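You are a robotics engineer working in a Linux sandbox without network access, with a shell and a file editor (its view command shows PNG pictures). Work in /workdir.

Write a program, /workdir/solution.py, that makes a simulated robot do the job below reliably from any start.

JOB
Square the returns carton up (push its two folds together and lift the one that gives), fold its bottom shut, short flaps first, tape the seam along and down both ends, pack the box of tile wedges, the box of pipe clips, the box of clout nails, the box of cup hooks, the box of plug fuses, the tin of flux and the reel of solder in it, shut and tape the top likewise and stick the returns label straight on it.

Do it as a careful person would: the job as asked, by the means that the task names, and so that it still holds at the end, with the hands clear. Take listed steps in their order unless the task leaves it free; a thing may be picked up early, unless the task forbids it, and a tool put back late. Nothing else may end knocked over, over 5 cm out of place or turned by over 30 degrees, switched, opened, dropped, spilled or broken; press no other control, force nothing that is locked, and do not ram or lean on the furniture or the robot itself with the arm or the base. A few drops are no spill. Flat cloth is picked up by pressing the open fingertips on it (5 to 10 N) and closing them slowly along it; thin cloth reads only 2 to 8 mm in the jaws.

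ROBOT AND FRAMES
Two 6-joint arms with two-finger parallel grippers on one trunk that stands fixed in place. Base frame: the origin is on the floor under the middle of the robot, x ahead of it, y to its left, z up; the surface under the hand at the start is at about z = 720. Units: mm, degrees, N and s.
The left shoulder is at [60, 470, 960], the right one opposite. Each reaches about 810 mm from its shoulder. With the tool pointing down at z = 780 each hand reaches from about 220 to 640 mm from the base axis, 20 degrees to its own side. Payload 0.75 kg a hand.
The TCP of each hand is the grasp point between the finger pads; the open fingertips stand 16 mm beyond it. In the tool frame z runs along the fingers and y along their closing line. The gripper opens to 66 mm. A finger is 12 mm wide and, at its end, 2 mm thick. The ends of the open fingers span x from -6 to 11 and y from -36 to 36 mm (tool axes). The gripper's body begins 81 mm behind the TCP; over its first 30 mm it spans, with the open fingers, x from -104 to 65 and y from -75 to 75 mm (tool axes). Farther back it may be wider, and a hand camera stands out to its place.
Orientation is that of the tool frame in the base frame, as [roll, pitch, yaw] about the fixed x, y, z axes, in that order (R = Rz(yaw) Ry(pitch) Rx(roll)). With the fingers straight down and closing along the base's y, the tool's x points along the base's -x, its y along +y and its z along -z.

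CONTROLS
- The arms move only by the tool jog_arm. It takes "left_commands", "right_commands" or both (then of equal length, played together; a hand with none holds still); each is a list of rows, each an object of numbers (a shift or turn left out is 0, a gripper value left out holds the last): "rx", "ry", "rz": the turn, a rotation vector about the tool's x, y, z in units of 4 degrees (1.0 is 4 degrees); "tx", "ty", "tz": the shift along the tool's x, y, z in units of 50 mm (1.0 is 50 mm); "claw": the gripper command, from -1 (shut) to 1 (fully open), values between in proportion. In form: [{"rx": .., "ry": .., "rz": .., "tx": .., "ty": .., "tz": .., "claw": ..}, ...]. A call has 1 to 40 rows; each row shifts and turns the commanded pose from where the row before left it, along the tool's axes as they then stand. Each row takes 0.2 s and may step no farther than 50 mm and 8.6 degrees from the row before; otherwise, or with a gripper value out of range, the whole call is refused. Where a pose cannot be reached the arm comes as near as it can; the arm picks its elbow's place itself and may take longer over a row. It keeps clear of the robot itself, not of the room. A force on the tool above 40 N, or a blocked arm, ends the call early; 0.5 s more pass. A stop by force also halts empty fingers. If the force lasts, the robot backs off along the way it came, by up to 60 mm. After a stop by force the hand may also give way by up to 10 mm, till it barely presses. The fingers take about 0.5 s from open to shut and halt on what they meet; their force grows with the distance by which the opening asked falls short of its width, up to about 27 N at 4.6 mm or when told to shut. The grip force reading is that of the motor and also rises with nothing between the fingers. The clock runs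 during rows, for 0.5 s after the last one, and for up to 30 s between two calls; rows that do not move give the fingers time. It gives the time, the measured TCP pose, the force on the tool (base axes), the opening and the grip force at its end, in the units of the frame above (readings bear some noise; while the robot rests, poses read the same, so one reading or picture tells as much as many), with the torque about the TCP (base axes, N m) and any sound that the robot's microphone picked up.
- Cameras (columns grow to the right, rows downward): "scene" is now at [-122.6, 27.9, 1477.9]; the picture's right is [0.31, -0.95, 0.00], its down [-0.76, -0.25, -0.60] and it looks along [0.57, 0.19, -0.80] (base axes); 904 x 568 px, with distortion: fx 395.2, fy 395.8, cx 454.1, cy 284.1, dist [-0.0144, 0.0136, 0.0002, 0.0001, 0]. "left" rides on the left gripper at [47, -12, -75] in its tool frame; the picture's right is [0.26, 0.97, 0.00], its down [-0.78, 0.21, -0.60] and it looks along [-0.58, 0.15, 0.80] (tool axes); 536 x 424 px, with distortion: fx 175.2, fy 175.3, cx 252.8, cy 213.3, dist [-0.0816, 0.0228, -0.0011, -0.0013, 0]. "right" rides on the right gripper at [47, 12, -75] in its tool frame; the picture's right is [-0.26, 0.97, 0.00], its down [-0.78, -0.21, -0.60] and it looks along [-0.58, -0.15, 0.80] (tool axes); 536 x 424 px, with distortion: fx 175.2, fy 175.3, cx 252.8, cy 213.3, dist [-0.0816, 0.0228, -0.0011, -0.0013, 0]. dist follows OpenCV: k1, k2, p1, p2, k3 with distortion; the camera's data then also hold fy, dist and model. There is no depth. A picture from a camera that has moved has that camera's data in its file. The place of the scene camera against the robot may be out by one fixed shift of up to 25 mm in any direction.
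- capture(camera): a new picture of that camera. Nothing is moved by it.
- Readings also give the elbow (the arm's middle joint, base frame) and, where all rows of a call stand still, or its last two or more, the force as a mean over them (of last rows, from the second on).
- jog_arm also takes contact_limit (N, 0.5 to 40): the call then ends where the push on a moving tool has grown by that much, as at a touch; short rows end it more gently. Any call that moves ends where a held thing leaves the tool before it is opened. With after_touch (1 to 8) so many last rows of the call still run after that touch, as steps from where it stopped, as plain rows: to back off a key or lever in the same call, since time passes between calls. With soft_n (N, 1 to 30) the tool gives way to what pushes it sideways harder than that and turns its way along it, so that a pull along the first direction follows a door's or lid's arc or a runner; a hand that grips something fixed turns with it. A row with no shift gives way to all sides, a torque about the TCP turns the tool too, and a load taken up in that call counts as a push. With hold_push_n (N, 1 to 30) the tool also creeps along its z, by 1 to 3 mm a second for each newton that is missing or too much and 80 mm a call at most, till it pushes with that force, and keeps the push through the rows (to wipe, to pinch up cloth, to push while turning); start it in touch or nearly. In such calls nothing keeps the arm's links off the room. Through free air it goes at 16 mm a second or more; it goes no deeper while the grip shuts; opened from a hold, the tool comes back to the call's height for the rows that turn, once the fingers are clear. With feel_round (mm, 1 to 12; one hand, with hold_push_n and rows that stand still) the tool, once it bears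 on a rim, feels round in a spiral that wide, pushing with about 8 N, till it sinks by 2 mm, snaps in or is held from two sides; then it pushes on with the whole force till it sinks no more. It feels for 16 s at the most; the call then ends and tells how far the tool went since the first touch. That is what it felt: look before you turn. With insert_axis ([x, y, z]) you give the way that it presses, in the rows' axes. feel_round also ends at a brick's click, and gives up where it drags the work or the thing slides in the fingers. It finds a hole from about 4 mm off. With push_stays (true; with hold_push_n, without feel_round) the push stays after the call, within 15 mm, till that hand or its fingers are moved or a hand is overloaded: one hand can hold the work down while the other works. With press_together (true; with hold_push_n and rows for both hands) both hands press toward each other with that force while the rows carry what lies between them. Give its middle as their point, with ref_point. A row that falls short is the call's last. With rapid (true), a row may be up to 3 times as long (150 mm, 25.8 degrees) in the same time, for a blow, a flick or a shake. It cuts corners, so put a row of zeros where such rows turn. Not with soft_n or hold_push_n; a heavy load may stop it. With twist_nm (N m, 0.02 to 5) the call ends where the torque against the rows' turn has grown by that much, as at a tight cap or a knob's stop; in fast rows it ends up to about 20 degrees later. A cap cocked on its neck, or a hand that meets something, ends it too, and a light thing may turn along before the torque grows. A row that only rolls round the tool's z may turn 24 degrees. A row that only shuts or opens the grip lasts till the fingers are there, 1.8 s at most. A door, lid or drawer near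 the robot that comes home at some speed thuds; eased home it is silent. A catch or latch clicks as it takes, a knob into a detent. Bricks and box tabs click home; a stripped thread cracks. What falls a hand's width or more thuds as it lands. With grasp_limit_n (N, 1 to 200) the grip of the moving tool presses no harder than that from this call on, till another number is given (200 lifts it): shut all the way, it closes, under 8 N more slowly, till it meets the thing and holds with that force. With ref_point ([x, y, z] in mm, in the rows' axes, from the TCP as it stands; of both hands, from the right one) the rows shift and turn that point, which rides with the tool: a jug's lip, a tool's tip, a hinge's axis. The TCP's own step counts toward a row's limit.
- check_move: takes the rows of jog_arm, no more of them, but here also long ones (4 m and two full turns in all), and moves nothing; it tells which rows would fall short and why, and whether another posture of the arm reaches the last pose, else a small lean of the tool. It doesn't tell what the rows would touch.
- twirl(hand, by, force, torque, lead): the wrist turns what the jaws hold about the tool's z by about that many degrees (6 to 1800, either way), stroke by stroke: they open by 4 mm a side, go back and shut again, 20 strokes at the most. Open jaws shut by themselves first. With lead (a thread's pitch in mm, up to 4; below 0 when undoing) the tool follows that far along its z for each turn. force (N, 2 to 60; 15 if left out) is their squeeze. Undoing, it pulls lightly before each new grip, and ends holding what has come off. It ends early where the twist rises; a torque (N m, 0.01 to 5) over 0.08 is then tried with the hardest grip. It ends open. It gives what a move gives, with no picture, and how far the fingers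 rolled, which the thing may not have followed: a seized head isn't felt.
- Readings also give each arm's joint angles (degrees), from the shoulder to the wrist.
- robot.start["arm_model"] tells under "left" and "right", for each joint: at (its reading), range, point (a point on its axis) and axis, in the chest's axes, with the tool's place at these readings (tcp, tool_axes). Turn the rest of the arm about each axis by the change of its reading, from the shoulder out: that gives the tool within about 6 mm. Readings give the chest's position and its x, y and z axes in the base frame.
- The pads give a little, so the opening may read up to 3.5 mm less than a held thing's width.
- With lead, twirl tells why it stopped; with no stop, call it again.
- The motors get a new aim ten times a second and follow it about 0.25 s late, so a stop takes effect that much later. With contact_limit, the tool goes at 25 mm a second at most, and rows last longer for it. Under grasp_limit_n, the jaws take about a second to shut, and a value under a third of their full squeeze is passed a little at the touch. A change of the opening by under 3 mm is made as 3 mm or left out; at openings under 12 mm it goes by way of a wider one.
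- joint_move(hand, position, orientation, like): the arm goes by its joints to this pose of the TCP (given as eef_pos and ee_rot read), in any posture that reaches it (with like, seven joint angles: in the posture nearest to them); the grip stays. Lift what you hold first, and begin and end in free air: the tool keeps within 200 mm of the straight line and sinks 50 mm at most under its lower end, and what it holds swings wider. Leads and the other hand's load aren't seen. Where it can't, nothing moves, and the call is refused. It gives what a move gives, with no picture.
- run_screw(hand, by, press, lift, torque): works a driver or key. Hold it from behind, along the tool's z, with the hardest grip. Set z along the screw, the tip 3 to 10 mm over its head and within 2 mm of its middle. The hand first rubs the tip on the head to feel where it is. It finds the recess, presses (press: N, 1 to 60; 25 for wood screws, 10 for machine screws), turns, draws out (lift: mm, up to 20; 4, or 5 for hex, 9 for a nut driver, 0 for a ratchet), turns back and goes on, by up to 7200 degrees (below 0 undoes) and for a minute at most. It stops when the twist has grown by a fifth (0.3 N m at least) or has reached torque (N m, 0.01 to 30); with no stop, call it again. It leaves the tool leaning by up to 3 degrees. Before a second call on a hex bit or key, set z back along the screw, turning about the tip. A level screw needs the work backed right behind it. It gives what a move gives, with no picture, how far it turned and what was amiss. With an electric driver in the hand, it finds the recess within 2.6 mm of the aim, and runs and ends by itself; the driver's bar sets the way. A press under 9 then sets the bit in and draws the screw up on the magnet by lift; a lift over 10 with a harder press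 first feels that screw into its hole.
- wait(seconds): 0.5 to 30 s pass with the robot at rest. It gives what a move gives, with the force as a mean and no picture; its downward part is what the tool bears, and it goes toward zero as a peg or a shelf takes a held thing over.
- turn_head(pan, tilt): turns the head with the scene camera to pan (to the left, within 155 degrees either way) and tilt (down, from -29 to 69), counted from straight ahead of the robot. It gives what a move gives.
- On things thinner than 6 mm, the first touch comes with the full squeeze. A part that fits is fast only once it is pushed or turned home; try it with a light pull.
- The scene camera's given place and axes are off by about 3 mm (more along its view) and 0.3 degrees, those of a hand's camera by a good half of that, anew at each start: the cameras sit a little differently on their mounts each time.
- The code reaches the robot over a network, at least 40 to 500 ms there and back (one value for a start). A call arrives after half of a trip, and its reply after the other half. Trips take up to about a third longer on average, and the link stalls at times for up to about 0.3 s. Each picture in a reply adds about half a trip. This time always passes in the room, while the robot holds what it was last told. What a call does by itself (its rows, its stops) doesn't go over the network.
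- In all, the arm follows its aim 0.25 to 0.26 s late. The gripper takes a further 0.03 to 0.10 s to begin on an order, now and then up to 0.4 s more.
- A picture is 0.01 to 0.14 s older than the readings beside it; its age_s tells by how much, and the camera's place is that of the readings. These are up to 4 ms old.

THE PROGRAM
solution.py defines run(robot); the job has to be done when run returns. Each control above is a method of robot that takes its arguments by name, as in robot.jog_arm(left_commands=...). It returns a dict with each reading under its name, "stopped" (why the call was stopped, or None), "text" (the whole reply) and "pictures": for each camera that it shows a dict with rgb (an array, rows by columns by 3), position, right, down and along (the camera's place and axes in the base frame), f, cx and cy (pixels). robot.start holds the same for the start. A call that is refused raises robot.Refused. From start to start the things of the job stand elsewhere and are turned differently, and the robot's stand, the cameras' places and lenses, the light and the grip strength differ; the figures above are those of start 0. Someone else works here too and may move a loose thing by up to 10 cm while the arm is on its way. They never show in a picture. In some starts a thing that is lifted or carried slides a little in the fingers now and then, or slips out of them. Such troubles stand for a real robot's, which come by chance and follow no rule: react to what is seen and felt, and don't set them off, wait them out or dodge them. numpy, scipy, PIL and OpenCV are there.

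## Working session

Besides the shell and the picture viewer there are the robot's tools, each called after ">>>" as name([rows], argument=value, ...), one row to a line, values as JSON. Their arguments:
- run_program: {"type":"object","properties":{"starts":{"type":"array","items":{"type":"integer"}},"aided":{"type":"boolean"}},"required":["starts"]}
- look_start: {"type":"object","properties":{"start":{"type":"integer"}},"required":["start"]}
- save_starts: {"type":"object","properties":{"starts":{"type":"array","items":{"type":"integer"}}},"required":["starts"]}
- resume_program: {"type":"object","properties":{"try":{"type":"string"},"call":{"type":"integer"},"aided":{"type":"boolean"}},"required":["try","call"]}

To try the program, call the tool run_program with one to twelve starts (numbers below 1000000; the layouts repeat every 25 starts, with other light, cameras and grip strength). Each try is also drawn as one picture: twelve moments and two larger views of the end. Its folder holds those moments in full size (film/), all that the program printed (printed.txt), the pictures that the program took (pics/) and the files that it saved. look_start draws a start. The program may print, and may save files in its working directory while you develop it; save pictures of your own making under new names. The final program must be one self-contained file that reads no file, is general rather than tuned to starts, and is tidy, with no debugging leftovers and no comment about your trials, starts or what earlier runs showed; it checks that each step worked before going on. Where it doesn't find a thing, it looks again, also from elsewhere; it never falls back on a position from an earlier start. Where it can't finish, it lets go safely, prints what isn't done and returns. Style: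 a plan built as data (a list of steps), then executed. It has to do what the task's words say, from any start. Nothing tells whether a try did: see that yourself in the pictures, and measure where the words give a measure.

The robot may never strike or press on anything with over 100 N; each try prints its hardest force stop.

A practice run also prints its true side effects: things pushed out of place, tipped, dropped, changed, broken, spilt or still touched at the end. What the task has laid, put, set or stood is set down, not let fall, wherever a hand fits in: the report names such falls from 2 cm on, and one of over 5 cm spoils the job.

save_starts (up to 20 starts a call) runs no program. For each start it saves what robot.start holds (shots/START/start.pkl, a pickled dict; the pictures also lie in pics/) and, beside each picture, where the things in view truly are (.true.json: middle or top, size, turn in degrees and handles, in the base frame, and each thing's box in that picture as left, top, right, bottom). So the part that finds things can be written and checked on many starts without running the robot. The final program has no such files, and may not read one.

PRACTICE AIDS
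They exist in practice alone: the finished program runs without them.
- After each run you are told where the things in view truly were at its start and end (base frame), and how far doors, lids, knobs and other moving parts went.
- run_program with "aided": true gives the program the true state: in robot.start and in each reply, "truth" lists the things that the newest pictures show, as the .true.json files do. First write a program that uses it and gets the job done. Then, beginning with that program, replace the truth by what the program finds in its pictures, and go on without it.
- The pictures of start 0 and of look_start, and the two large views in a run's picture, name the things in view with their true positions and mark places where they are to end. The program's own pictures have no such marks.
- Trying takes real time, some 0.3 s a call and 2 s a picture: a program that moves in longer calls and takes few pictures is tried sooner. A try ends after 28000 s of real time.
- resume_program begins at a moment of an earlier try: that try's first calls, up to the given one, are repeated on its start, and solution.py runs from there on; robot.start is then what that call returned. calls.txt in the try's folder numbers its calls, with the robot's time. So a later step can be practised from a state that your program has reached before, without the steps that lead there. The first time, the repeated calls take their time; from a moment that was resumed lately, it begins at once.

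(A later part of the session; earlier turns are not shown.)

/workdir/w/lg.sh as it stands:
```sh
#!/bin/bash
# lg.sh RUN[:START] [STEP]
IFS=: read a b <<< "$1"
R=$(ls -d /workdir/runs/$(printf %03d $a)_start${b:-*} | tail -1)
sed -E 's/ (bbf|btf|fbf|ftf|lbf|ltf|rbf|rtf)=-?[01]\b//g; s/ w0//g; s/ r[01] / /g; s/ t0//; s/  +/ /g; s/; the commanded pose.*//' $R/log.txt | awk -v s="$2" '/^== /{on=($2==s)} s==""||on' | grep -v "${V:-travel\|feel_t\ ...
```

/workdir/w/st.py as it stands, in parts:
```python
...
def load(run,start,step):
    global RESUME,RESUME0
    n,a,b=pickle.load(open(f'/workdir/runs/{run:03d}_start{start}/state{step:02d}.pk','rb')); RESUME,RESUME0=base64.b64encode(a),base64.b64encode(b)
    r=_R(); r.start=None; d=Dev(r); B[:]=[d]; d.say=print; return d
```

```bash
cd /workdir; python3 - <<'E'
import pickle,cv2,numpy as np
ims=[]
for n in ['c362_scene','c371_scene']:
    d=pickle.load(open(f'runs/106_start152/{n}.pkl','rb')); im=d['pic']['rgb'][:,:,::-1]; ims.append(cv2.resize(im,(640,402)))
r1=np.hstack(ims); ims=[]
for n in ['c374_right','c383_left','c386_left']:
    d=pickle.load(open(f'runs/106_start152/{n}.pkl','rb')); im=d['pic']['rgb'][:,:,::-1]; ims.append(cv2.resize(im,(426,337)))
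r2=np.hstack(ims); r2=np.pad(r2,((0,0),(0,1280-r2.shape[1]),(0,0)))
cv2.imwrite('w/m.jpg',np.vstack([r1,r2]))
E
cat src/b_motion.py
```

```text
# ---------------------------------------------------------------- moving the arms

STIFFNESS = vec(75, 265, 227, 80, 150, 12)
# How far each joint rests from its aim: by its load, by friction and by friction under load; and the doubt in that.
LAG = np.array([[0, 0.08, 0.04, 0.3, 0.15, 0], [0.12, 0.2, 0.1, 0.25, 0.2, 0.2], [0, 0.07, 0.09, 0, 0, 0]]).T
LAG_DOUBT = np.array([[0.01, 0.08, 0.06, 0.6, 0.5, 0.01], [0.08] * 6, [0.01, 0.03, 0.03, 0.01, 0.01, 0.01]]).T
OPEN, SHUT = 66.0, 0.0
NO_PUSH = np.zeros(3)
Way = namedtuple('Way', 'pose opening push', defaults=(None, NO_PUSH))
Knot = namedtuple('Knot', 'q opening push', defaults=(None, NO_PUSH))
Load = namedtuple('Load', 'balls weight centre point up')
NO_LOAD = Load(np.zeros((0, 4)), 0.0, np.zeros(3), TIP * Z, None)


def gravity_torques(side, q):
    k = links(side, q)
    fore = unit(k.wrist - k.elbow)
    masses = [(0.8, (SHOULDER[side] + k.elbow) / 2, 2), (0.45, k.elbow + 120 * fore, 3),
              (0.35, k.wrist - 40 * fore, 4), (0.8, k.wrist + 85 * k.tool.R[:, 2], 6)]
    origins = [SHOULDER[side], SHOULDER[side], k.elbow, k.wrist, k.wrist, k.wrist]
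    out = np.zeros(6)
    for mass, at, joints in masses:
        for i in range(joints):
            arm, axis = at - origins[i], k.axes[i]
            out[i] += 9.81e-3 * mass * (arm[0] * axis[1] - arm[1] * axis[0])
    return out


def lag_terms(side, q, drag):
    weight = gravity_torques(side, q)
    return np.column_stack([weight, -drag, -drag * np.abs(weight)])


def across(orders):
    """Joint aims of the arms (row, arm, joint), changed so that a wrist passes its straight posture in one pure step.

    Returns all but the first, each with the number of the row that it stems from."""
    orders[..., 4] = np.copysign(np.maximum(np.abs(orders[..., 4]), 2), orders[..., 4])
    out, stems = [], []
    for i, (a, b) in enumerate(zip(orders, orders[1:])):
        passing = a[:, 4] * b[:, 4] < 0
        for end in (a, b) if passing.any() else ():
            out.append((a + b) / 2)
            out[-1][passing, 4] = np.copysign(2, end[passing, 4])
        out.append(b)
        stems += [i] * (len(out) - len(stems))
    return list(zip(out, stems))


class Arm:
    """One arm: turns true tool poses into commands and readings into true poses."""

    def __init__(self, side):
        self.side = side
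        self.zero, self.base, self.mount = np.zeros(6), np.zeros(3), np.zeros(6)
        self.sent = self.order = self.aim = self.q = None
        self.lag, self.rests, self.exact = LAG.copy(), [], False
        self.load, self.borne, self.held, self.trail = NO_LOAD, 0.0, None, []
        self.drag, self.push, self.opening = np.zeros(6), np.zeros(3), OPEN

    def read(self, reply):
        side = self.side
        self.q = np.delete(reply[side + '_joint angles'], 2)
        self.raw = Pose(vec(*reply[side + '_eef_pos']), from_euler(reply[side + '_ee_rot']))
        self.force = vec(*reply[side + '_contact_force'])
        self.width, self.squeeze = reply[side + '_gripper_width'], reply[side + '_grasp_force']

    def restart(self):
        """Takes the measured pose for the commanded one, as the robot does after a stop."""
        self.sent, self.order, self.aim, self.exact = self.raw, self.q, self.q, False
        self.drag, self.push = np.zeros(6), np.zeros(3)

    def fall_short(self, before, after, text):
        """Works out what stays commanded when a row between two joint aims ends as a reply's text tells."""
        short = re.search(r'short by ([\d.]+)', text)
        length = norm(links(self.side, before).tool.p - links(self.side, after).tool.p) + 1e-6
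        self.order = after + min(float(short.group(1)) / length if short else 0, 1) * (before - after)
        if short and abs(self.q[4]) < 5:
            self.order += (self.q[3] - self.order[3]) * vec(0, 0, 0, 1, 0, -1)
        self.sent, self.exact = links(self.side, self.order).tool, False

    def true_pose(self, q):
        return links(self.side, q + self.zero).tool.shifted(self.base)

    @property
    def pose(self):
        return self.true_pose(self.q)

    @property
    def goal(self):
        return self.true_pose(self.aim)

    def options(self, pose):
        return postures(self.side, pose.shifted(-self.base)) - self.zero

    def solve(self, pose, near):
        q = min(self.options(pose), key=lambda a: np.abs(a - near).sum())
        if margin(q) < 1:
            raise OutOfReach(f'the {self.side} hand cannot reach {pose.p.round()}')
        return q

    def learn(self):
        """Refits the joints' lag to where the arm has come to rest in free air."""
        if self.borne or abs(self.q[4]) < 12 or self.q[2] < 35 or np.abs(self.q - self.order).max() > 4:
            return
        self.rests.append((lag_terms(self.side, self.q, self.drag), self.q - self.order))
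        terms, errors = map(np.array, zip(*self.rests))
        for i in range(6):
            prior = (0.3 / LAG_DOUBT[i]) ** 2
            self.lag[i] = np.linalg.solve(terms[:, i].T @ terms[:, i] + np.diag(prior),
                                          terms[:, i].T @ errors[:, i] + prior * LAG[i])

    def head_for(self, knot):
        """The joint aims that make the soft joints stand at a knot while the tool bears its load and pushes."""
        self.drag = np.clip(self.drag + (knot.q - self.aim) / 0.4, -1, 1)
        self.aim, self.push = knot.q, knot.push
        self.borne += np.clip(self.load.weight - self.borne, -1.5, 1.5)
        R, lift = links(self.side, self.aim).tool.R, self.borne * Z
        torque = np.cross(R @ self.load.point, self.push) + np.cross(R @ self.load.centre, lift)
        give = np.degrees(jacobian(self.side, self.aim).T @ np.append(self.push + lift, torque) / 1000 / STIFFNESS)
        order = self.aim + give - (self.lag * lag_terms(self.side, self.aim, self.drag)).sum(1)
        order[2] = max(order[2], UPPER_BEND + 6)
        return np.clip(order, LIMITS[:, 0] + 0.5, LIMITS[:, 1] - 0.5)

    def row(self, order, opening):
        """The row for jog_arm that leads on to the given joint aims."""
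        delta = self.sent.inverse() @ links(self.side, order).tool
        turn = to_rotvec(delta.R)
        part = min(1, 49.5 / (norm(delta.p) + 1e-9), 8.55 / (norm(turn) + 1e-9))
        shift, turn = part * delta.p, part * turn
        self.sent, self.order = self.sent @ Pose(shift, from_rotvec(turn)), order
        row = dict(zip(('tx', 'ty', 'tz', 'rx', 'ry', 'rz'), [*(shift / 50).tolist(), *(turn / 4).tolist()]))
        if opening is not None:
            row['claw'], self.opening = claw(opening), opening
        return row


def slack(knots):
    """Knots that leave the jaws as they are and do not push."""
    return [Knot(knot.q) for knot in knots]


def moved(side, knots, shift):
    """Knots with the tool shifted a little."""
    def move(q):
        slopes = jacobian(side, q) * np.repeat((1, 200), 3)[:, None]
        return q + np.degrees(np.linalg.solve(slopes.T @ slopes + 100 * np.eye(6), shift @ slopes[:3]))

    return [knot._replace(q=move(knot.q)) for knot in knots]


def claw(opening):
    return float(2 * opening / OPEN - 1)


class Rig:
    """The robot with both arms."""

    def __init__(self, robot):
        self.robot = robot
        self.arms = {side: Arm(side) for side in SIDES}
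        self.left, self.right = self.arms['left'], self.arms['right']
        self.head_shift, self.head_mount, self.whites, self.heard = np.zeros(3), np.zeros(6), {}, ''
        for arm in self.arms.values():
            arm.read(robot.start)
            arm.restart()

    def call(self, control, **arguments):
        reply = getattr(self.robot, control)(**arguments)
        if 'left_eef_pos' in reply:
            for arm in self.arms.values():
                arm.read(reply)
        self.heard += reply.get('heard') or ''
        if reply.get('stopped'):
            for arm in self.arms.values():
                arm.restart()
            raise Trouble(reply['stopped'])
        return reply

    def move(self, step=30, turn=6, **ways):
        """Takes one or both hands straight to a pose or Way each."""
        ways = {side: way if isinstance(way, Way) else Way(way) for side, way in ways.items()}
        count = max(max(norm(way.pose.p - self.arms[side].goal.p) / 25, way.pose.angle_to(self.arms[side].goal) / 8, 1)
                    for side, way in ways.items())
        knots = {}
        for side, way in ways.items():
            arm = self.arms[side]
            knots[side] = [Knot(arm.aim)]
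            for f in np.linspace(0, 1, math.ceil(count) + 1)[1:]:
                q = arm.solve(arm.goal.toward(way.pose, f), knots[side][-1].q)
                knots[side].append(Knot(q, way.opening, arm.push + f * (way.push - arm.push)))
        self.follow(step, turn, **{side: run[1:] for side, run in knots.items()})

    def follow(self, step=30, turn=6, **knots):
        """Takes one or both arms through Knots, side by side, at most step mm and turn degrees in a row."""
        rows = {side: [] for side in knots}
        last = {side: Knot(self.arms[side].aim, None, self.arms[side].push) for side in knots}
        for pair in zip(*knots.values()):
            target = dict(zip(knots, pair))
            count = max(self.rows_needed(side, last[side], knot, step, turn) for side, knot in target.items())
            for side, (q, opening, push) in target.items():
                rows[side] += [Knot(last[side].q + f * (q - last[side].q), opening,
                                    last[side].push + f * (push - last[side].push)) for f in np.arange(1, count + 1) / count]
            last = target
        self.play(rows)

    @staticmethod
    def rows_needed(side, a, b, step, turn):
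        poses = [links(side, q).tool for q in np.linspace(a.q, b.q, 5)]
        pace = max(max(norm(u.p - v.p) / step, u.angle_to(v) / turn) for u, v in zip(poses, poses[1:]))
        return math.ceil(max(4 * pace, np.abs(b.q - a.q).max() / 8, norm(b.push - a.push) / 5, 1) - 0.05)

    def play(self, knots, tries=3):
        """Sends one row for each knot. An arm that sticks at its straight wrist is bent through it from where it is."""
        arms = [self.arms[side] for side in knots]
        for arm in arms:
            arm.trail += [knot.q for knot in knots[arm.side]]
        orders = [[arm.order] + [arm.head_for(knot) for knot in knots[arm.side]] for arm in arms]
        rows = across(np.array(orders).swapaxes(0, 1))
        while rows:
            passed = [[arm.order for arm in arms]] + [order for order, _ in rows[:40]]
            reply = self.call('jog_arm', **{arm.side + '_commands': [arm.row(order[i], knots[arm.side][stem].opening)
                                                                    for order, stem in rows[:40]] for i, arm in enumerate(arms)})
            short = {key.split()[0]: text for key, text in reply.items() if 'out of reach' in key}
            if not short:
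                rows = rows[40:]
                continue
            number, tries = min(int(re.search(r'\d+', text).group()) for text in short.values()), tries - 1
            for arm, before, after in zip(arms, passed[number - 1], passed[number]):
                arm.fall_short(before, after, short.get(arm.side, ''))
            if not tries or any(abs(self.arms[side].q[4]) > 5 for side in short):
                for arm in arms:
                    arm.aim, arm.push = arm.q, NO_PUSH
                raise Trouble('an arm fell short at ' + ' and '.join(short.values()))
            through = np.array([arm.order for arm in arms])
            through[:, 4] = passed[number][:, 4]
            rows = [(through, rows[number - 1][1])] + rows[number - 1:]

    def pin(self, side):
        """Tells the robot an arm's present aim outright, so that it is known exactly again."""
        arm = self.arms[side]
        pose = links(side, arm.order).tool
        self.call('joint_move', hand=side, position=pose.p.tolist(), orientation=to_euler(pose.R),
                  like=np.insert(arm.order, 2, 0).tolist())
        arm.sent, arm.exact = pose, True

    def grip(self, **openings):
        """Sets the jaws' openings while the hands stay as they are."""
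        self.call('jog_arm', **{side + '_commands': [{'claw': claw(opening)}] for side, opening in openings.items()})
        for side, opening in openings.items():
            self.arms[side].opening = opening
```

View /workdir/w/m.jpg

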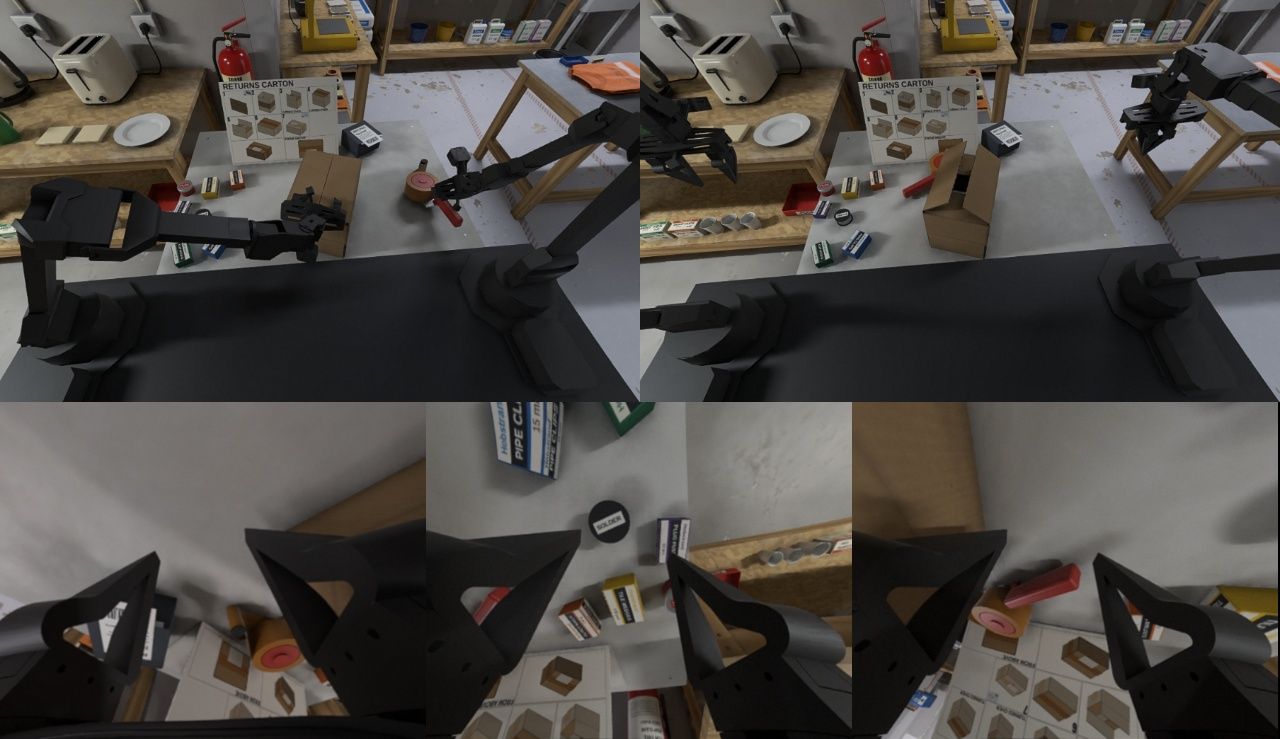

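```bash
cd /workdir; V=zzzz W=220 w/lg.sh 106:152 6 | sed -n 1,32p; grep -l "held thing left" runs/*/printed.txt; grep -h -A1 "TROUBLE.*held thing left" runs/*/log.txt | cut -c1-200
```

```text
== 6 tape the bottom n=348 t=1020 cpu=149
 [349s] C 409,10,856 y162 t90 bbf=53 bw=92 lbf=91
 carton 379,-75,163 -> 379,-75,163 q0.85
350 travel L 304,-55,999 e -2,-3,2 F 0,4,0
351 grip L 305,-57,1000 e -2,-4,3 F 0,3,1 w66
352 tape L 306,-53,918 e 0,-1,-2 F 0,0,17 w66
353 travel R 418,-436,895 e -1,0,0 F -4,1,0
354 grip R 419,-435,894 e 0,1,-1 F -4,-1,0 w66
 [355r]
 hand sees tape gun q0.44 310,-454,5 -> 312,-455,5 err -4,-1,0
356 travel R 362,-448,810 e 0,2,0 F 0,0,2 w66
357 grip R 363,-449,810 e 1,1,0 F 0,1,0 w50
 [358r]
359 take_gun R 361,-452,741 e -2,-1,1 F -1,0,4 w50
360 grip R 361,-452,740 e -1,-1,0 F -4,0,5 w22
361 take_gun R 386,-450,810 e 0,1,0 F 0,-1,-8 w22
 [362s] C 409,11,856 y162 t90 bbf=90 bw=92 fbf=90 lbf=91 rw=88
 TROUBLE stopped in row 36 (right hand): the held thing left the tool
363 travel R 590,-196,1029 e 0,0,0 F 2,1,1
!! tape the bottom: stopped in row 36 (right hand): the held thing left the tool
364 back_out L 306,-52,1006 e 0,0,9 F 0,-1,-2 w66
365 travel L 312,468,1053 e 1,2,0 F 3,0,1 w66
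368 back_out R 367,-449,814 e 5,1,4 F 2,0,-4
369 travel R 307,-479,1054 e -3,0,1 F 1,0,-2
 [371s] C 403,14,856 y163 t90 bbf=53 bw=92 lbf=91
 carton 379,-75,163 -> 376,-71,164 q0.85
 find tape gun 1 False 
372 travel R 538,-281,846 e -2,0,0 F -5,-2,0
373 grip R 541,-279,846 e 1,2,-1 F 2,0,0 w66
 [374r]
375 travel R 309,-480,1054 e 0,-1,1 F 2,0,0 w66
 find tape gun 2 False 
runs/066_start7/printed.txt
runs/081_start2/printed.txt
runs/085_start107/printed.txt
runs/095_start128/printed.txt
runs/095_start138/printed.txt
runs/097_start149/printed.txt
runs/104_start143/printed.txt
runs/104_start146/printed.txt
runs/106_start152/printed.txt
runs/106_start158/printed.txt
   TROUBLE stopped in row 7 (right hand): the held thing left the tool; the commanded pose is now the measured one
155 travel R 565,-117,1053 e 0,0,0 r0 F 0,0,0 w0
--
   TROUBLE stopped in row 8 (right hand): the held thing left the tool; the commanded pose is now the measured one
168 take_gun R 368,-451,814 e 0,0,0 r0 F 2,0,1 w0
--
   TROUBLE stopped in row 5 (left hand): the held thing left the tool; the commanded pose is now the measured one
299 convey L 304,267,791 e 0,0,0 r0 F 0,1,-2 w0
--
   TROUBLE stopped in row 8 (right hand): the held thing left the tool; the commanded pose is now the measured one
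189 travel R 558,-124,1050 e 0,0,0 r0 F 2,0,0 w0
--
   TROUBLE stopped in row 6 (left hand): the held thing left the tool; the commanded pose is now the measured one
259 travel L 484,230,911 e 0,0,0 r0 F 0,0,-2 w0 heard:thud
--
   TROUBLE stopped in row 6 (right hand): the held thing left the tool; the commanded pose is now the measured one
152 travel R 504,-555,845 e 0,0,0 r0 F 0,1,1 w0
--
   TROUBLE stopped in row 10 (right hand): the held thing left the tool; the commanded pose is now the measured one
76 convey R 584,-443,777 e 0,0,0 r0 F 1,0,4 w0
--
   TROUBLE stopped in row 4 (right hand): the held thing left the tool; the commanded pose is now the measured one
155 travel R 485,-374,834 e 0,0,0 r0 F 1,0,0 w0
--
   TROUBLE stopped in row 9 (right hand): the held thing left the tool; the commanded pose is now the measured one
264 take_gun R 459,-358,813 e 0,0,0 r0 F 1,1,1 w0
--
   TROUBLE stopped in row 36 (right hand): the held thing left the tool; the commanded pose is now the measured one
363 travel R 590,-196,1029 e 0,0,0 r0 F 2,1,1 w0
--
   TROUBLE stopped in row 6 (left hand): the held thing left the tool; the commanded pose is now the measured one
261 travel L 368,209,902 e 0,0,0 r0 F 1,-2,0 w0
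```

```bash
cd /workdir; cat src/d_space.py; cat src/f_looks.py
```

```text
# ---------------------------------------------------------------- keeping clear

Block = namedtuple('Block', 'pose half')


def block(pose, low, high):
    """The box between two corners that are given in a pose's axes."""
    low, high = vec(*low), vec(*high)
    return Block(Pose(pose @ ((low + high) / 2), pose.R), np.abs(high - low) / 2)


def balls_on(low, high, radius=5, gap=13):
    """Balls (x, y, z, radius) that line the faces of a box."""
    ticks = [np.linspace(a + radius, b - radius, max(2, math.ceil((b - a - 2 * radius) / gap) + 1))
             for a, b in zip(low, high)]
    return np.array([[*p, radius] for p in itertools.product(*ticks) if any(c in (t[0], t[-1]) for c, t in zip(p, ticks))])


def finger_balls():
    balls = []
    for z in (14.5, 10, 4, -3, -11, -20, -30, -42, -55, -68):
        back = min(TIP - z, 61)
        inner, outer, wide = 0.087 * back, 2 + 0.41 * back, np.interp(back, (0, 61), (8.5, 30))
        radius = min((outer - inner) / 2, 6)
        across = np.linspace(radius - wide, wide - radius, math.ceil(2 * (wide - radius) / (4 + radius)) + 1)
        balls += [[x + 2.5, y, z, radius] for x in across for y in {round(inner + radius, 1), round(outer - radius, 1)}]
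    return np.array(balls)


FINGER = finger_balls()
PALM = np.vstack([balls_on((-30, -75, -104), (25, 75, -79), 7, 16), balls_on((-104, -25, -140), (-30, 25, -92), 8, 18),
                  balls_on((30, -28, -98), (65, 28, -72), 7, 16), [[0, 0, z, 36] for z in (-130, -160, -200)]])
TOP, SLAB = block(WORLD, (100, -1000, 0), (1200, 1000, TABLE)), block(WORLD, (-300, -700, 770), (175, 700, 830))
FURNITURE = [TOP, SLAB]


LIMB_RADII = vec(36, 36, 36, 36, 36, 38, 45, 52, 40, 30, 30, 30)
Balls = namedtuple('Balls', 'centres radii')


def arm_balls(side, tool, q, opening, load):
    """Balls that cover an arm, or a stack of them: first the fingers and what they hold, then the hand and links."""
    finger = FINGER + (0, opening / 2, 0, 0)
    hand = np.vstack([finger, finger * (1, -1, 1, 1), load.balls, PALM])
    yaw, lean = np.radians(-SIGN[side] * q[..., 0]), np.radians(q[..., 1] + UPPER_BEND)
    upper = UPPER * np.array([np.cos(yaw) * np.sin(lean), np.sin(yaw) * np.sin(lean), np.cos(lean)]).T[..., None, :]
    elbow, wrist, f = SHOULDER[side] + upper, tool.ahead(-HAND).p[..., None, :], np.linspace(0, 1, 8)[:, None]
    centres = [tool.p[..., None, :] + hand[:, :3] @ tool.R.swapaxes(-1, -2), wrist + f * (elbow - wrist),
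               elbow - f[1:5] * upper]
    return Balls(np.concatenate(centres, -2).astype(np.float32), np.append(hand[:, 3], LIMB_RADII).astype(np.float32))


def gap_to_blocks(balls, blocks):
    gap = np.full(balls.centres.shape[:-2], 100.0)
    points = balls.centres.reshape(-1, 3)
    low, high = points.min(0) - 80, points.max(0) + 80
    for pose, half in blocks:
        extent = np.abs(pose.R) @ half
        if np.all(pose.p + extent > low) and np.all(pose.p - extent < high):
            beyond = np.abs(np.float32(pose.R.T) @ points.T - np.float32(pose.p @ pose.R)[:, None]) - np.float32(half)[:, None]
            apart = np.sqrt((np.maximum(beyond, 0) ** 2).sum(0)) + np.minimum(beyond.max(0), 0)
            gap = np.minimum(gap, (apart.reshape(balls.centres.shape[:-1]) - balls.radii).min(-1))
    return gap


def screens(box, eye, points):
    """Whether a block lies between an eye and each of some points."""
    start = box.pose.local(eye)
    ray = box.pose.local(points) - start + 1e-9
    enter, leave = np.sort([(side * box.half - start) / ray for side in (-1, 1)], 0)
    return np.maximum(enter.max(-1), 0) < np.minimum(leave.min(-1), 1)


def joined(*rooms):
    return Balls(*map(np.concatenate, zip(*rooms)))


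def coarse(balls):
    """An arm's balls with only every third one of the hand."""
    some = np.r_[0:len(balls.radii) - 15:3, -15:0]
    return Balls(balls.centres[..., some, :], balls.radii[some])


def gap_between(balls, others):
    centres, radii = coarse(balls)
    apart = (distance.cdist(centres.reshape(-1, 3), others.centres) - others.radii).min(1)
    return (apart.reshape(centres.shape[:-1]) - radii).min(-1)


def other(side):
    return SIDES[1 - SIDES.index(side)]


def route(side, start, goal, room):
    """Joint angles to pass on a way from start to goal. room(q) tells the arm's clearance."""
    ends = min(room(start), 25) - 1, min(room(goal), 25) - 1

    def length(a, b):
        return norm((a - b) * (6, 5, 4, 2, 2, 1))

    def clear(a, b):
        fractions = np.linspace(0, 1, 2 + int(length(a, b) / 14))
        path = (a + f * (b - a) for f in sorted(fractions, key=lambda v: (v * 7.3) % 1))
        return all(room(q) >= min(25, ends[0] + length(q, start) / 8, ends[1] + length(q, goal) / 8) for q in path)

    if clear(start, goal):
        return [goal]
    random = np.random.default_rng(0)
    f = random.uniform(-0.1, 1.1, (900, 1)) + random.normal(0, 0.2, (900, 6))
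    vias = start + f * (goal - start) + random.normal((0, -12, -8, 0, 0, 0), (20, 18, 18, 15, 25, 10), (900, 6))
    vias = sorted((q for q in vias if margin(q) > 6 and q[2] > 25), key=lambda q: length(start, q) + length(q, goal))
    out, back = [], []
    for via in vias:
        if room(via) < 30 or links(side, via).tool.p[0] < 120:
            continue
        reached, leads_on = clear(start, via), clear(via, goal)
        if reached and leads_on:
            return [via, goal]
        for pair in [(via, b) for b in back[:6]] * reached + [(a, via) for a in out[:6]] * leads_on:
            if clear(*pair):
                return [*pair, goal]
        out += [via] * reached
        back += [via] * leads_on
    raise OutOfReach(f'the {side} hand finds no free way')


def strain(q):
    """How near joint angles come to their limits, to a straight elbow and to a straight wrist."""
    spare, elbow = margin(q), np.nan_to_num(q[..., 2]) - UPPER_BEND
    cost = np.maximum(0, 1 - spare / 12) + 2 * np.maximum(0, 1 - elbow / 40) ** 2
    cost += 0.5 * np.maximum(0, 1 - np.abs(np.nan_to_num(q[..., 4])) / 15)
    return np.where((spare < 2.5) | (elbow < 14), np.inf, cost)


Station = namedtuple('Station', 'poses opening push avoid touch cost', defaults=(NO_PUSH, (), (), 0.0))
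Path = namedtuple('Path', 'side knots picks cost room')


def picked(stations, picks):
    return [s._replace(poses=Pose(s.poses.p[picks], s.poses.R[picks]), cost=0.0) for s in stations]


class Pilot(Rig):
    """The robot, with a sense of the room that its arms need."""

    def balls(self, side, q=None, opening=None, load=None):
        arm = self.arms[side]
        q = arm.aim if q is None else q
        return arm_balls(side, arm.true_pose(q), q, arm.opening if opening is None else opening, load or arm.load)

    def swept(self, side, knots=(Knot(None),), load=None):
        """The room that an arm takes as it stands, or at all of some knots."""
        return joined(*(coarse(self.balls(side, knot.q, knot.opening, load)) for knot in knots))

    def room_at(self, side, station, picks, q, load, partner):
        balls = arm_balls(side, Pose(station.poses.p[picks], station.poses.R[picks]), q, station.opening, load)
        body = Balls(balls.centres[:, -len(PALM) - len(LIMB_RADII):], balls.radii[-len(PALM) - len(LIMB_RADII):])
        shunned = Block(SLAB.pose.shifted(-1.5 * station.push), SLAB.half + 6)
        gaps = [gap_to_blocks(balls, [*station.avoid, SLAB, shunned]), gap_to_blocks(body, [*station.touch, TOP])]
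        return np.min(gaps if partner is None else [*gaps, gap_between(balls, partner) - 15], 0)

    def costs(self, side, stations, want, turn, stay, load, partners):
        """Dynamic programming over the stations' poses and both wrist postures."""
        arm, total, before, trail = self.arms[side], None, None, []
        for station, partner in zip(stations, partners):
            count = len(station.poses.p)
            q, axes = arm.options(station.poses).reshape(-1, 6), np.tile(station.poses.R.reshape(-1, 9), (2, 1))
            own = (strain(q).reshape(2, -1) + station.cost).ravel()
            live = np.flatnonzero(own < np.inf)
            if total is None:
                apart = np.abs(q[live] - arm.aim)
                reach, came = 0.02 * apart.sum(1) + np.where(stay & (apart.max(1) > 40), np.inf, 0), live
            else:
                was, was_q, was_axes = before
                barred = distance.cdist(q[live], was_q, 'chebyshev') > 40
                if turn is None:
                    barred |= live[:, None] % count != was % count
                else:
                    barred |= axes[live] @ was_axes.T < 1 + 2 * cos_sin(turn)[0]
                step = np.where(barred, np.inf, total + 0.04 * distance.cdist(q[live], was_q))
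                reach, came = step.min(1), step.argmin(1)
            keep = reach < np.inf
            if not keep.any():
                raise OutOfReach(f'the {side} hand cannot reach {station.poses.p[0].round()}')
            live, reach, came = live[keep], reach[keep], came[keep]
            picks, back = np.unique(live % count, return_inverse=True)
            room = self.room_at(side, station, picks, q[picks], load, partner)[back]
            keep = room > 0
            if not keep.any():
                raise OutOfReach(f'the {side} hand finds no room at {station.poses.p[0].round()}')
            live, room = live[keep], room[keep]
            total = reach[keep] + own[live] + 4 * np.maximum(0, 1 - room / want) ** 2
            before = live, q[live], axes[live]
            trail.append((live % count, q[live], came[keep], room))
        return total, trail

    def plan(self, side, stations, want=12, turn=None, stay=False, load=None, beside=None):
        """The best path that takes one pose from each station.

        The whole arm keeps clear of a station's blocks to avoid, and all but the fingers and their load of those to
        touch, if it can by want mm. From station to station the tool turns by turn degrees at most; without turn it
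        takes the same pick at all of them. With stay the path begins near the present joint angles. The other arm
        takes the room that beside lists, station by station (None for none), or else stands as it does."""
        partners = beside or [self.swept(other(side))]
        partners = partners + partners[-1:] * len(stations)
        total, trail = self.costs(side, stations, want, turn, stay, load or self.arms[side].load, partners)
        at, knots, picks, room = total.argmin(), [], [], math.inf
        for station, (pick, q, came, gap) in zip(stations[::-1], trail[::-1]):
            knots.insert(0, Knot(q[at], station.opening, station.push))
            picks.insert(0, pick[at])
            room, at = min(room, gap[at]), came[at]
        return Path(side, knots, picks, total.min() / len(stations), room)

    def rate(self, side, stations, want=12, beside=None):
        """For each pick, the cost of the path that takes it at all stations; infinite where there is none."""
        rates = np.full(len(stations[0].poses.p), np.inf)
        try:
            total, trail = self.costs(side, stations, want, None, False, NO_LOAD, [beside] * len(stations))
        except OutOfReach:
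            return rates
        np.minimum.at(rates, trail[-1][0], total / len(stations))
        return rates

    def plan_both(self, left, right, **how):
        """Paths that both hands pass side by side, station by station."""
        stations = {'left': left, 'right': right}
        for side in SIDES:
            first = self.plan(side, stations[side], beside=[None], **how)
            taken = [self.swept(side, [knot]) for knot in first.knots]
            try:
                second = self.plan(other(side), stations[other(side)], beside=taken, **how)
            except OutOfReach:
                if side == SIDES[-1]:
                    raise
                continue
            return sorted((first, second), key=lambda path: path.side)

    def travel(self, side, goal, blocks):
        """Takes an arm through free air to the given joint angles."""
        arm, partner = self.arms[side], self.swept(other(side))
        if np.abs(goal - arm.aim).max() < 0.1:
            return

        def room(q):
            balls = self.balls(side, q)
            if arm.load.up is not None and (arm.true_pose(q).R @ arm.load.up)[2] < -0.25:
                return -1
            return min(gap_to_blocks(balls, [*blocks, *FURNITURE]), gap_between(balls, partner) - 15)

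        step, turn = (25, 4) if arm.load.weight else (40, 7)
        self.follow(step, turn, **{side: [Knot(q) for q in route(side, arm.aim, goal, room)]})
        arm.trail = [goal]
        arm.learn()

    def approach(self, path, blocks):
        """Brings a hand to the beginning of its path."""
        side, (q, opening, _) = path.side, path.knots[0]
        self.travel(side, q, blocks)
        if opening != self.arms[side].opening:
            self.grip(**{side: opening})

    def tread(self, paths, first, end, step, turn=6):
        """Takes hands along a part of their paths, side by side."""
        self.follow(step, turn, **{path.side: path.knots[first:end] for path in paths})

    def retreat(self, *paths):
        """Takes hands back along their paths without pushing."""
        self.follow(14, **{path.side: slack(path.knots[::-1]) for path in paths})


# ---------------------------------------------------------------- what things look like

# A paint is a hue (log red and log blue over green), and ranges of its strength and of its log brightness,
# all against the colour of the table.
Paint = namedtuple('Paint', 'red blue weakest strongest darkest lightest')
PAINTS = {
    'table': Paint(0, 0, 0, 0, -0.55, 0.15),
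    'card': Paint(0.2, -0.29, 0.7, 2.6, -2.4, 0.1), 'tape': Paint(0.4, -0.62, 0.3, 1.3, -1.8, 0.3),
    'yellow': Paint(0.18, -1, 0.5, 1.4, -1.6, 0), 'blue': Paint(-0.54, 0.52, 0.45, 1.6, -1.9, 0),
    'orange': Paint(0.62, -0.55, 0.6, 1.5, -1.7, 0), 'green': Paint(-0.6, -0.2, 0.4, 1.6, -1.9, 0),
    'purple': Paint(0.23, 0.55, 0.45, 1.5, -2, 0), 'red': Paint(1, -0.03, 0.3, 1.4, -1.8, 0.2)}
PATCHY = ('table', 'yellow', 'blue', 'orange', 'green', 'purple')
# A shade is the log brightness at which it begins, and how much farther it is beyond doubt.
SHADES = {'pale': (-0.18, 0.35), 'dim': (-0.22, -0.42), 'dark': (-0.5, -0.35), 'sooty': (-0.3, -0.35)}
Part = namedtuple('Part', 'paint points facing', defaults=(None,))


def drum(x, y, radius, zs):
    return np.array([[x + radius * c, y + radius * s, z] for c, s in map(cos_sin, range(0, 360, 20)) for z in zs])


def corners(box):
    return box.pose @ (family((-1, 1), (-1, 1), (-1, 1)) * box.half)


def plate(length, width, z):
    return family((-length / 2, length / 2), (-width / 2, width / 2), (z,))


def box_parts(size, paint):
    """A small box: coloured ends, and a white top and sides with a dark band along them."""
    length, width, top = size
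    ends = (-length / 2, length / 2)
    return [Part(paint, family(ends, (-width / 2, width / 2), (0, top))),
            *(Part(name, family(ends, (s * width / 2,), (f * top, top - f * top)), s * Y)
              for s in (1, -1) for name, f in ((None, 0), ('dim', 0.3))),
            Part(None, plate(length, width, top), Z), Part('pale', plate(length - 4, width - 4, top), Z),
            Part(None, plate(length, 0.52 * width, top), Z), Part('dim', plate(length, 0.4 * width, top), Z)]


def tin_parts(size, paint):
    radius, top = size[0] / 2, size[2]
    return [Part(paint, drum(0, 0, radius, (0, top - 6))), Part(None, drum(0, 0, radius, (top - 6, top))),
            Part(paint, plate(33, 17, top), Z)]


def reel_parts(size, paint):
    radius, top = size[0] / 2, size[2]
    return [Part(paint, drum(0, 0, radius, (0, 2))), Part(None, drum(0, 0, radius - 3, (2, top - 2))),
            Part(paint, drum(0, 0, radius, (top - 2, top))), Part(None, plate(40, 16, top))]


def amid_table(parts):
    """A thing's parts with a strip of bare table round them."""
    outline = cv2.convexHull(np.concatenate([part.points for part in parts])[:, :2].astype(np.float32))[:, 0]
    feet = np.pad(outline, ((0, 0), (0, 1)))[:, None]
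    return [Part(paint, (feet + drum(0, 0, reach, (0,))[::2]).reshape(-1, 3)) for paint, reach in (('table', 22), (None, 9))] + parts


# The gun lies on its side; its axes start on the table under the handle, with x toward the nose.
GUN_LIFT = 29.0
GUN_PARTS = [Part('red', family((-58, 68), (-11, 11), (14, 44))), Part('dim', drum(235, -34, 11, (4, 54))),
             Part('tape', drum(131, 25, 54, (4, 54))), Part(None, drum(131, 25, 53, (54,))),
             Part('red', drum(131, 25, 37, (55,)))]
# The label's axes start under its middle, with x toward the feeder that it stands out from.
LABEL_LIFT = 75.0
LABEL_PARTS = [Part('dark', family((-25, 83), (-59, 59), (0, LABEL_LIFT - 1))), Part('pale', plate(114, 76, LABEL_LIFT), Z),
               Part(None, plate(100, 64, LABEL_LIFT), Z)]


def tube_parts(angle):
    """The carton lying open-ended on its front wall, with its side walls raised by an angle toward -y."""
    c, s = cos_sin(abs(angle))
    ring = np.array([(120, 2), (-120, 2), (-120 - 170 * c - 2 * s, 6 + 170 * s), (120 - 170 * c + 2 * s, 6 + 170 * s)])
    return [Part('card', np.array([(x, y, z + dz) for x in (-reach, reach) for y, z in (ring[i - 1], ring[i]) for dz in (-2, 2)]))
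            for i, reach in enumerate((133, 137, 133, 137))]


def carton_parts(top, folds):
    """The standing carton. What it holds, and its label, are left undrawn."""
    carton = Carton(WORLD, top)
    parts = [Part('card', family((-HALF_LENGTH, HALF_LENGTH), (-HALF_WIDTH, HALF_WIDTH), (0, top - 2)))]
    for flap, fold in folds.items():
        half = HALF_WIDTH - 2 if flap in SHORT else HALF_LENGTH - 1
        parts.append(Part('card', carton.flap(flap, min(fold, 90)) @ family((0,), (-half, half), (0, FLAP - 2))))
    return parts + [Part(None, family((-100, 100), (-68, 68), (25, top)))] * (top == UPRIGHT)
```

```bash
cd /workdir; W=150 w/lg.sh 106:152 0 | grep -v "^ \[" | head -60; cat w/lib.py | head -50
```

```text
== 0 find the things n=0 t=0 cpu=1
 calibrated 11367
 carton 416,12,-25 -> 399,0,-24 0 q0.95
 carton 416,12,-25 -> 399,0,-24 0 q0.94
 carton 416,12,-25 -> 399,0,-24 0 q0.95
 carton 416,12,-25 -> 399,1,-23 0 q0.95
 carton 416,12,-25 -> 399,1,-23 0 q0.95
 find returns label 25 713,-273,30 q0.73 err 0,-5,1
 find tape gun 25 314,-459,5 q0.50 err -2,-5,0
 find box of tile wedges 25 546,324,3 q0.55 err 4,-2,0
 find box of pipe clips 25 309,268,151 q0.63 err 1,-2,-1
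 find box of clout nails 25 577,234,12 q0.59 err 3,-2,0
 find box of cup hooks 25 False 
 find box of cup hooks 1 288,371,23 q0.61 err 2,0,0
 find box of cup hooks 2 287,370,22 q0.64 err 1,-1,-1
 find box of plug fuses 25 407,214,69 q0.70 err 1,-3,0
 find tin of flux 25 False 
 find tin of flux 1 553,415,100 q0.73 err 3,0,0
 find tin of flux 2 False 
 find tin of flux 7 False 
!! find the things: the tin of flux is nowhere to be seen
 calibrated 11884
 carton 416,12,-25 -> 399,0,-23 0 q0.95
 carton 416,12,-25 -> 399,1,-23 0 q0.95
 carton 416,12,-25 -> 399,0,-24 0 q0.96
 carton 416,12,-25 -> 400,1,-23 0 q0.96
 carton 416,12,-25 -> 399,1,-23 0 q0.96
 find returns label 25 713,-272,30 q0.73 err 0,-4,1
 find tape gun 25 315,-458,5 q0.53 err -1,-4,0
 find box of tile wedges 25 545,324,3 q0.55 err 3,-2,0
 find box of pipe clips 25 309,269,152 q0.64 err 1,-1,0
 find box of clout nails 25 577,234,12 q0.58 err 3,-2,0
 find box of cup hooks 25 False 
 find box of cup hooks 1 288,372,23 q0.62 err 2,1,0
 find box of cup hooks 2 288,370,22 q0.59 err 2,-1,-1
 find box of plug fuses 25 407,215,69 q0.70 err 1,-2,0
 find tin of flux 25 False 
 find tin of flux 1 553,416,105 q0.76 err 3,1,0
 find tin of flux 2 False 
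 find tin of flux 7 False 
!! find the things: the tin of flux is nowhere to be seen
 calibrated 12187
 carton 416,12,-25 -> 400,1,-24 0 q0.95
 find returns label 25 712,-270,30 q0.73 err -1,-2,1
 find tape gun 25 313,-457,5 q0.51 err -3,-3,0
 find box of tile wedges 25 544,324,4 q0.55 err 2,-2,1
 find box of pipe clips 25 310,268,152 q0.64 err 2,-2,0
 find box of clout nails 25 576,234,12 q0.58 err 2,-2,0
 find box of cup hooks 25 False 
 find box of cup hooks 1 289,371,23 q0.62 err 3,0,0
 find box of cup hooks 2 288,370,23 q0.60 err 2,-1,0
 find box of plug fuses 25 407,214,69 q0.65 err 1,-3,0
 find tin of flux 25 False 
 find tin of flux 1 553,416,104 q0.77 err 3,1,0
 find tin of flux 2 False 
 find tin of flux 7 553,415,105 q0.61 err 3,0,0
 find reel of solder 25 418,330,105 q0.88 err 1,-2,0
 carton 400,1,-24 -> 397,2,-24 0 q0.93
import glob,pickle,sys,os
for f in sorted(glob.glob('/workdir/src/[a-z]_*.py')): exec(compile(open(f).read(),f,'exec'))
np.set_printoptions(linewidth=200,suppress=True,precision=2)
def rundir(run): return run if isinstance(run,str) else sorted(glob.glob(f'/workdir/runs/{int(run):03d}_*'))[-1]
def recs(run):
    f=open(rundir(run)+'/rec.pk','rb')
    while True:
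        try: yield pickle.load(f)
        except EOFError: return
class _R: pass
def fakerig(start=None):
    r=_R(); r.start=start or pickle.load(open('/workdir/shots/7/start.pkl','rb')); return Rig(r)
def getview(rig,f):
    x=pickle.load(open(f,'rb'))
    for a in rig.arms.values(): a.read(x['read'])
    if 'cal' in x and not getattr(rig,'own',0): rig.left.zero,rig.left.base,rig.left.mount,rig.right.zero,rig.right.base,rig.right.mount,rig.head_shift,rig.head_mount=x['cal']
    rig.whites.update(x.get('whites',{}))
    v=View(rig,f[:-4].split('_')[-1],x['pic']); v.truth={t['name']:t for t in x['truth'] or []}; v.n=int(os.path.basename(f)[1:].split('_')[0]); v.read=x['read']; return v
def getviews(rig,run,pat='*'): return [getview(rig,f) for f in sorted(glob.glob(f'{rundir(run)}/c{pat}.pkl'))]
def tile(ims,cols,f='/workdir/w/m.jpg'):
    H=max(i.shape[0] for i in ims); W=max(i.shape[1] for i in ims); ims=[cv2.copyMakeBorder(i,0,H-i.shape[0],0,W-i.shape[1],0) for i in ims]
    while len(ims)%cols: ims.append(ims[0]*0)
    im=np.vstack([np.hstack(ims[i:i+cols]) for i in range(0,len(ims),cols)]); cv2.imwrite(f,im); print(im.shape)
```

```bash
cd /workdir; cat runs/106_start155/printed.txt | uniq -c; W=150 w/lg.sh 106:155 8 | head -50;  cat runs/106_start174/printed.txt | uniq -c; cat runs/106_start161/printed.txt | uniq -c
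```

```text
      1 clear the working room: the grip has missed the box of plug fuses
      3 pack the box of tile wedges: the box of tile wedges is nowhere to be seen
      1 pack the box of tile wedges: the box of tile wedges is not where it was
      4 pack the box of tile wedges: the box of tile wedges is nowhere to be seen
      1 FAILED at 8
== 8 pack the box of tile wedges n=221 t=702 cpu=76
 [222s] C 385,65,772 y-22 t90
 carton 357,-16,158 -> 357,-16,158 q0.86
225 drag L 534,131,815 e 1,1,-4 F 4,-2,-3
 [227s] C 385,65,772 y-22 t90
 carton 357,-16,158 -> 357,-16,158 q0.86
 find box of tile wedges 1 687,-1,88 q0.25 err 149,-122,37
 find box of tile wedges 2 False 
 find box of tile wedges 7 False 
!! pack the box of tile wedges: the box of tile wedges is nowhere to be seen
 [250s] C 385,65,772 y-22 t90
 carton 357,-16,158 -> 357,-16,158 q0.85
 find box of tile wedges 1 False 
 find box of tile wedges 2 False 
 find box of tile wedges 7 False 
!! pack the box of tile wedges: the box of tile wedges is nowhere to be seen
 [272s] C 385,65,772 y-22 t90
 carton 357,-16,158 -> 357,-16,158 q0.85
 find box of tile wedges 1 False 
 find box of tile wedges 2 False 
 find box of tile wedges 7 False 
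!! pack the box of tile wedges: the box of tile wedges is nowhere to be seen
 [294s] C 385,65,772 y-22 t90
 carton 357,-16,158 -> 357,-16,158 q0.85
 find box of tile wedges 1 False 
 find box of tile wedges 2 False 
 find box of tile wedges 7 233,-281,43 q0.22 err -305,-402,-8
 find box of tile wedges 1 False 
 hand sees box of tile wedges q0.50 233,-281,43 -> 342,-160,0 err -196,-281,-51
!! pack the box of tile wedges: the box of tile wedges is not where it was
 [319s] C 385,65,772 y-22 t90
 carton 357,-16,158 -> 357,-16,158 q0.86
 find box of tile wedges 1 False 
 find box of tile wedges 2 False 
 find box of tile wedges 7 False 
!! pack the box of tile wedges: the box of tile wedges is nowhere to be seen
 [341s] C 385,65,772 y-22 t90
 carton 357,-16,158 -> 357,-16,159 q0.86
 find box of tile wedges 1 False 
 find box of tile wedges 2 False 
 find box of tile wedges 7 False 
!! pack the box of tile wedges: the box of tile wedges is nowhere to be seen
 [363s] C 385,65,772 y-22 t90
 carton 357,-16,159 -> 357,-16,158 q0.86
 find box of tile wedges 1 False 
 find box of tile wedges 2 False 
 find box of tile wedges 7 False 
!! pack the box of tile wedges: the box of tile wedges is nowhere to be seen
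 [385s] C 385,65,772 y-22 t90
 carton 357,-16,158 -> 357,-16,159 q0.86
      2 clear the working room: the grip has missed the box of pipe clips
      2 clear the working room: the box of pipe clips is nowhere to be seen
      1 clear the working room: the grip has missed the box of pipe clips
      5 clear the working room: the box of pipe clips is nowhere to be seen
      1 FAILED at 1
      8 pack the box of pipe clips: no hand can bring the box of pipe clips into the carton
      1 FAILED at 9
```

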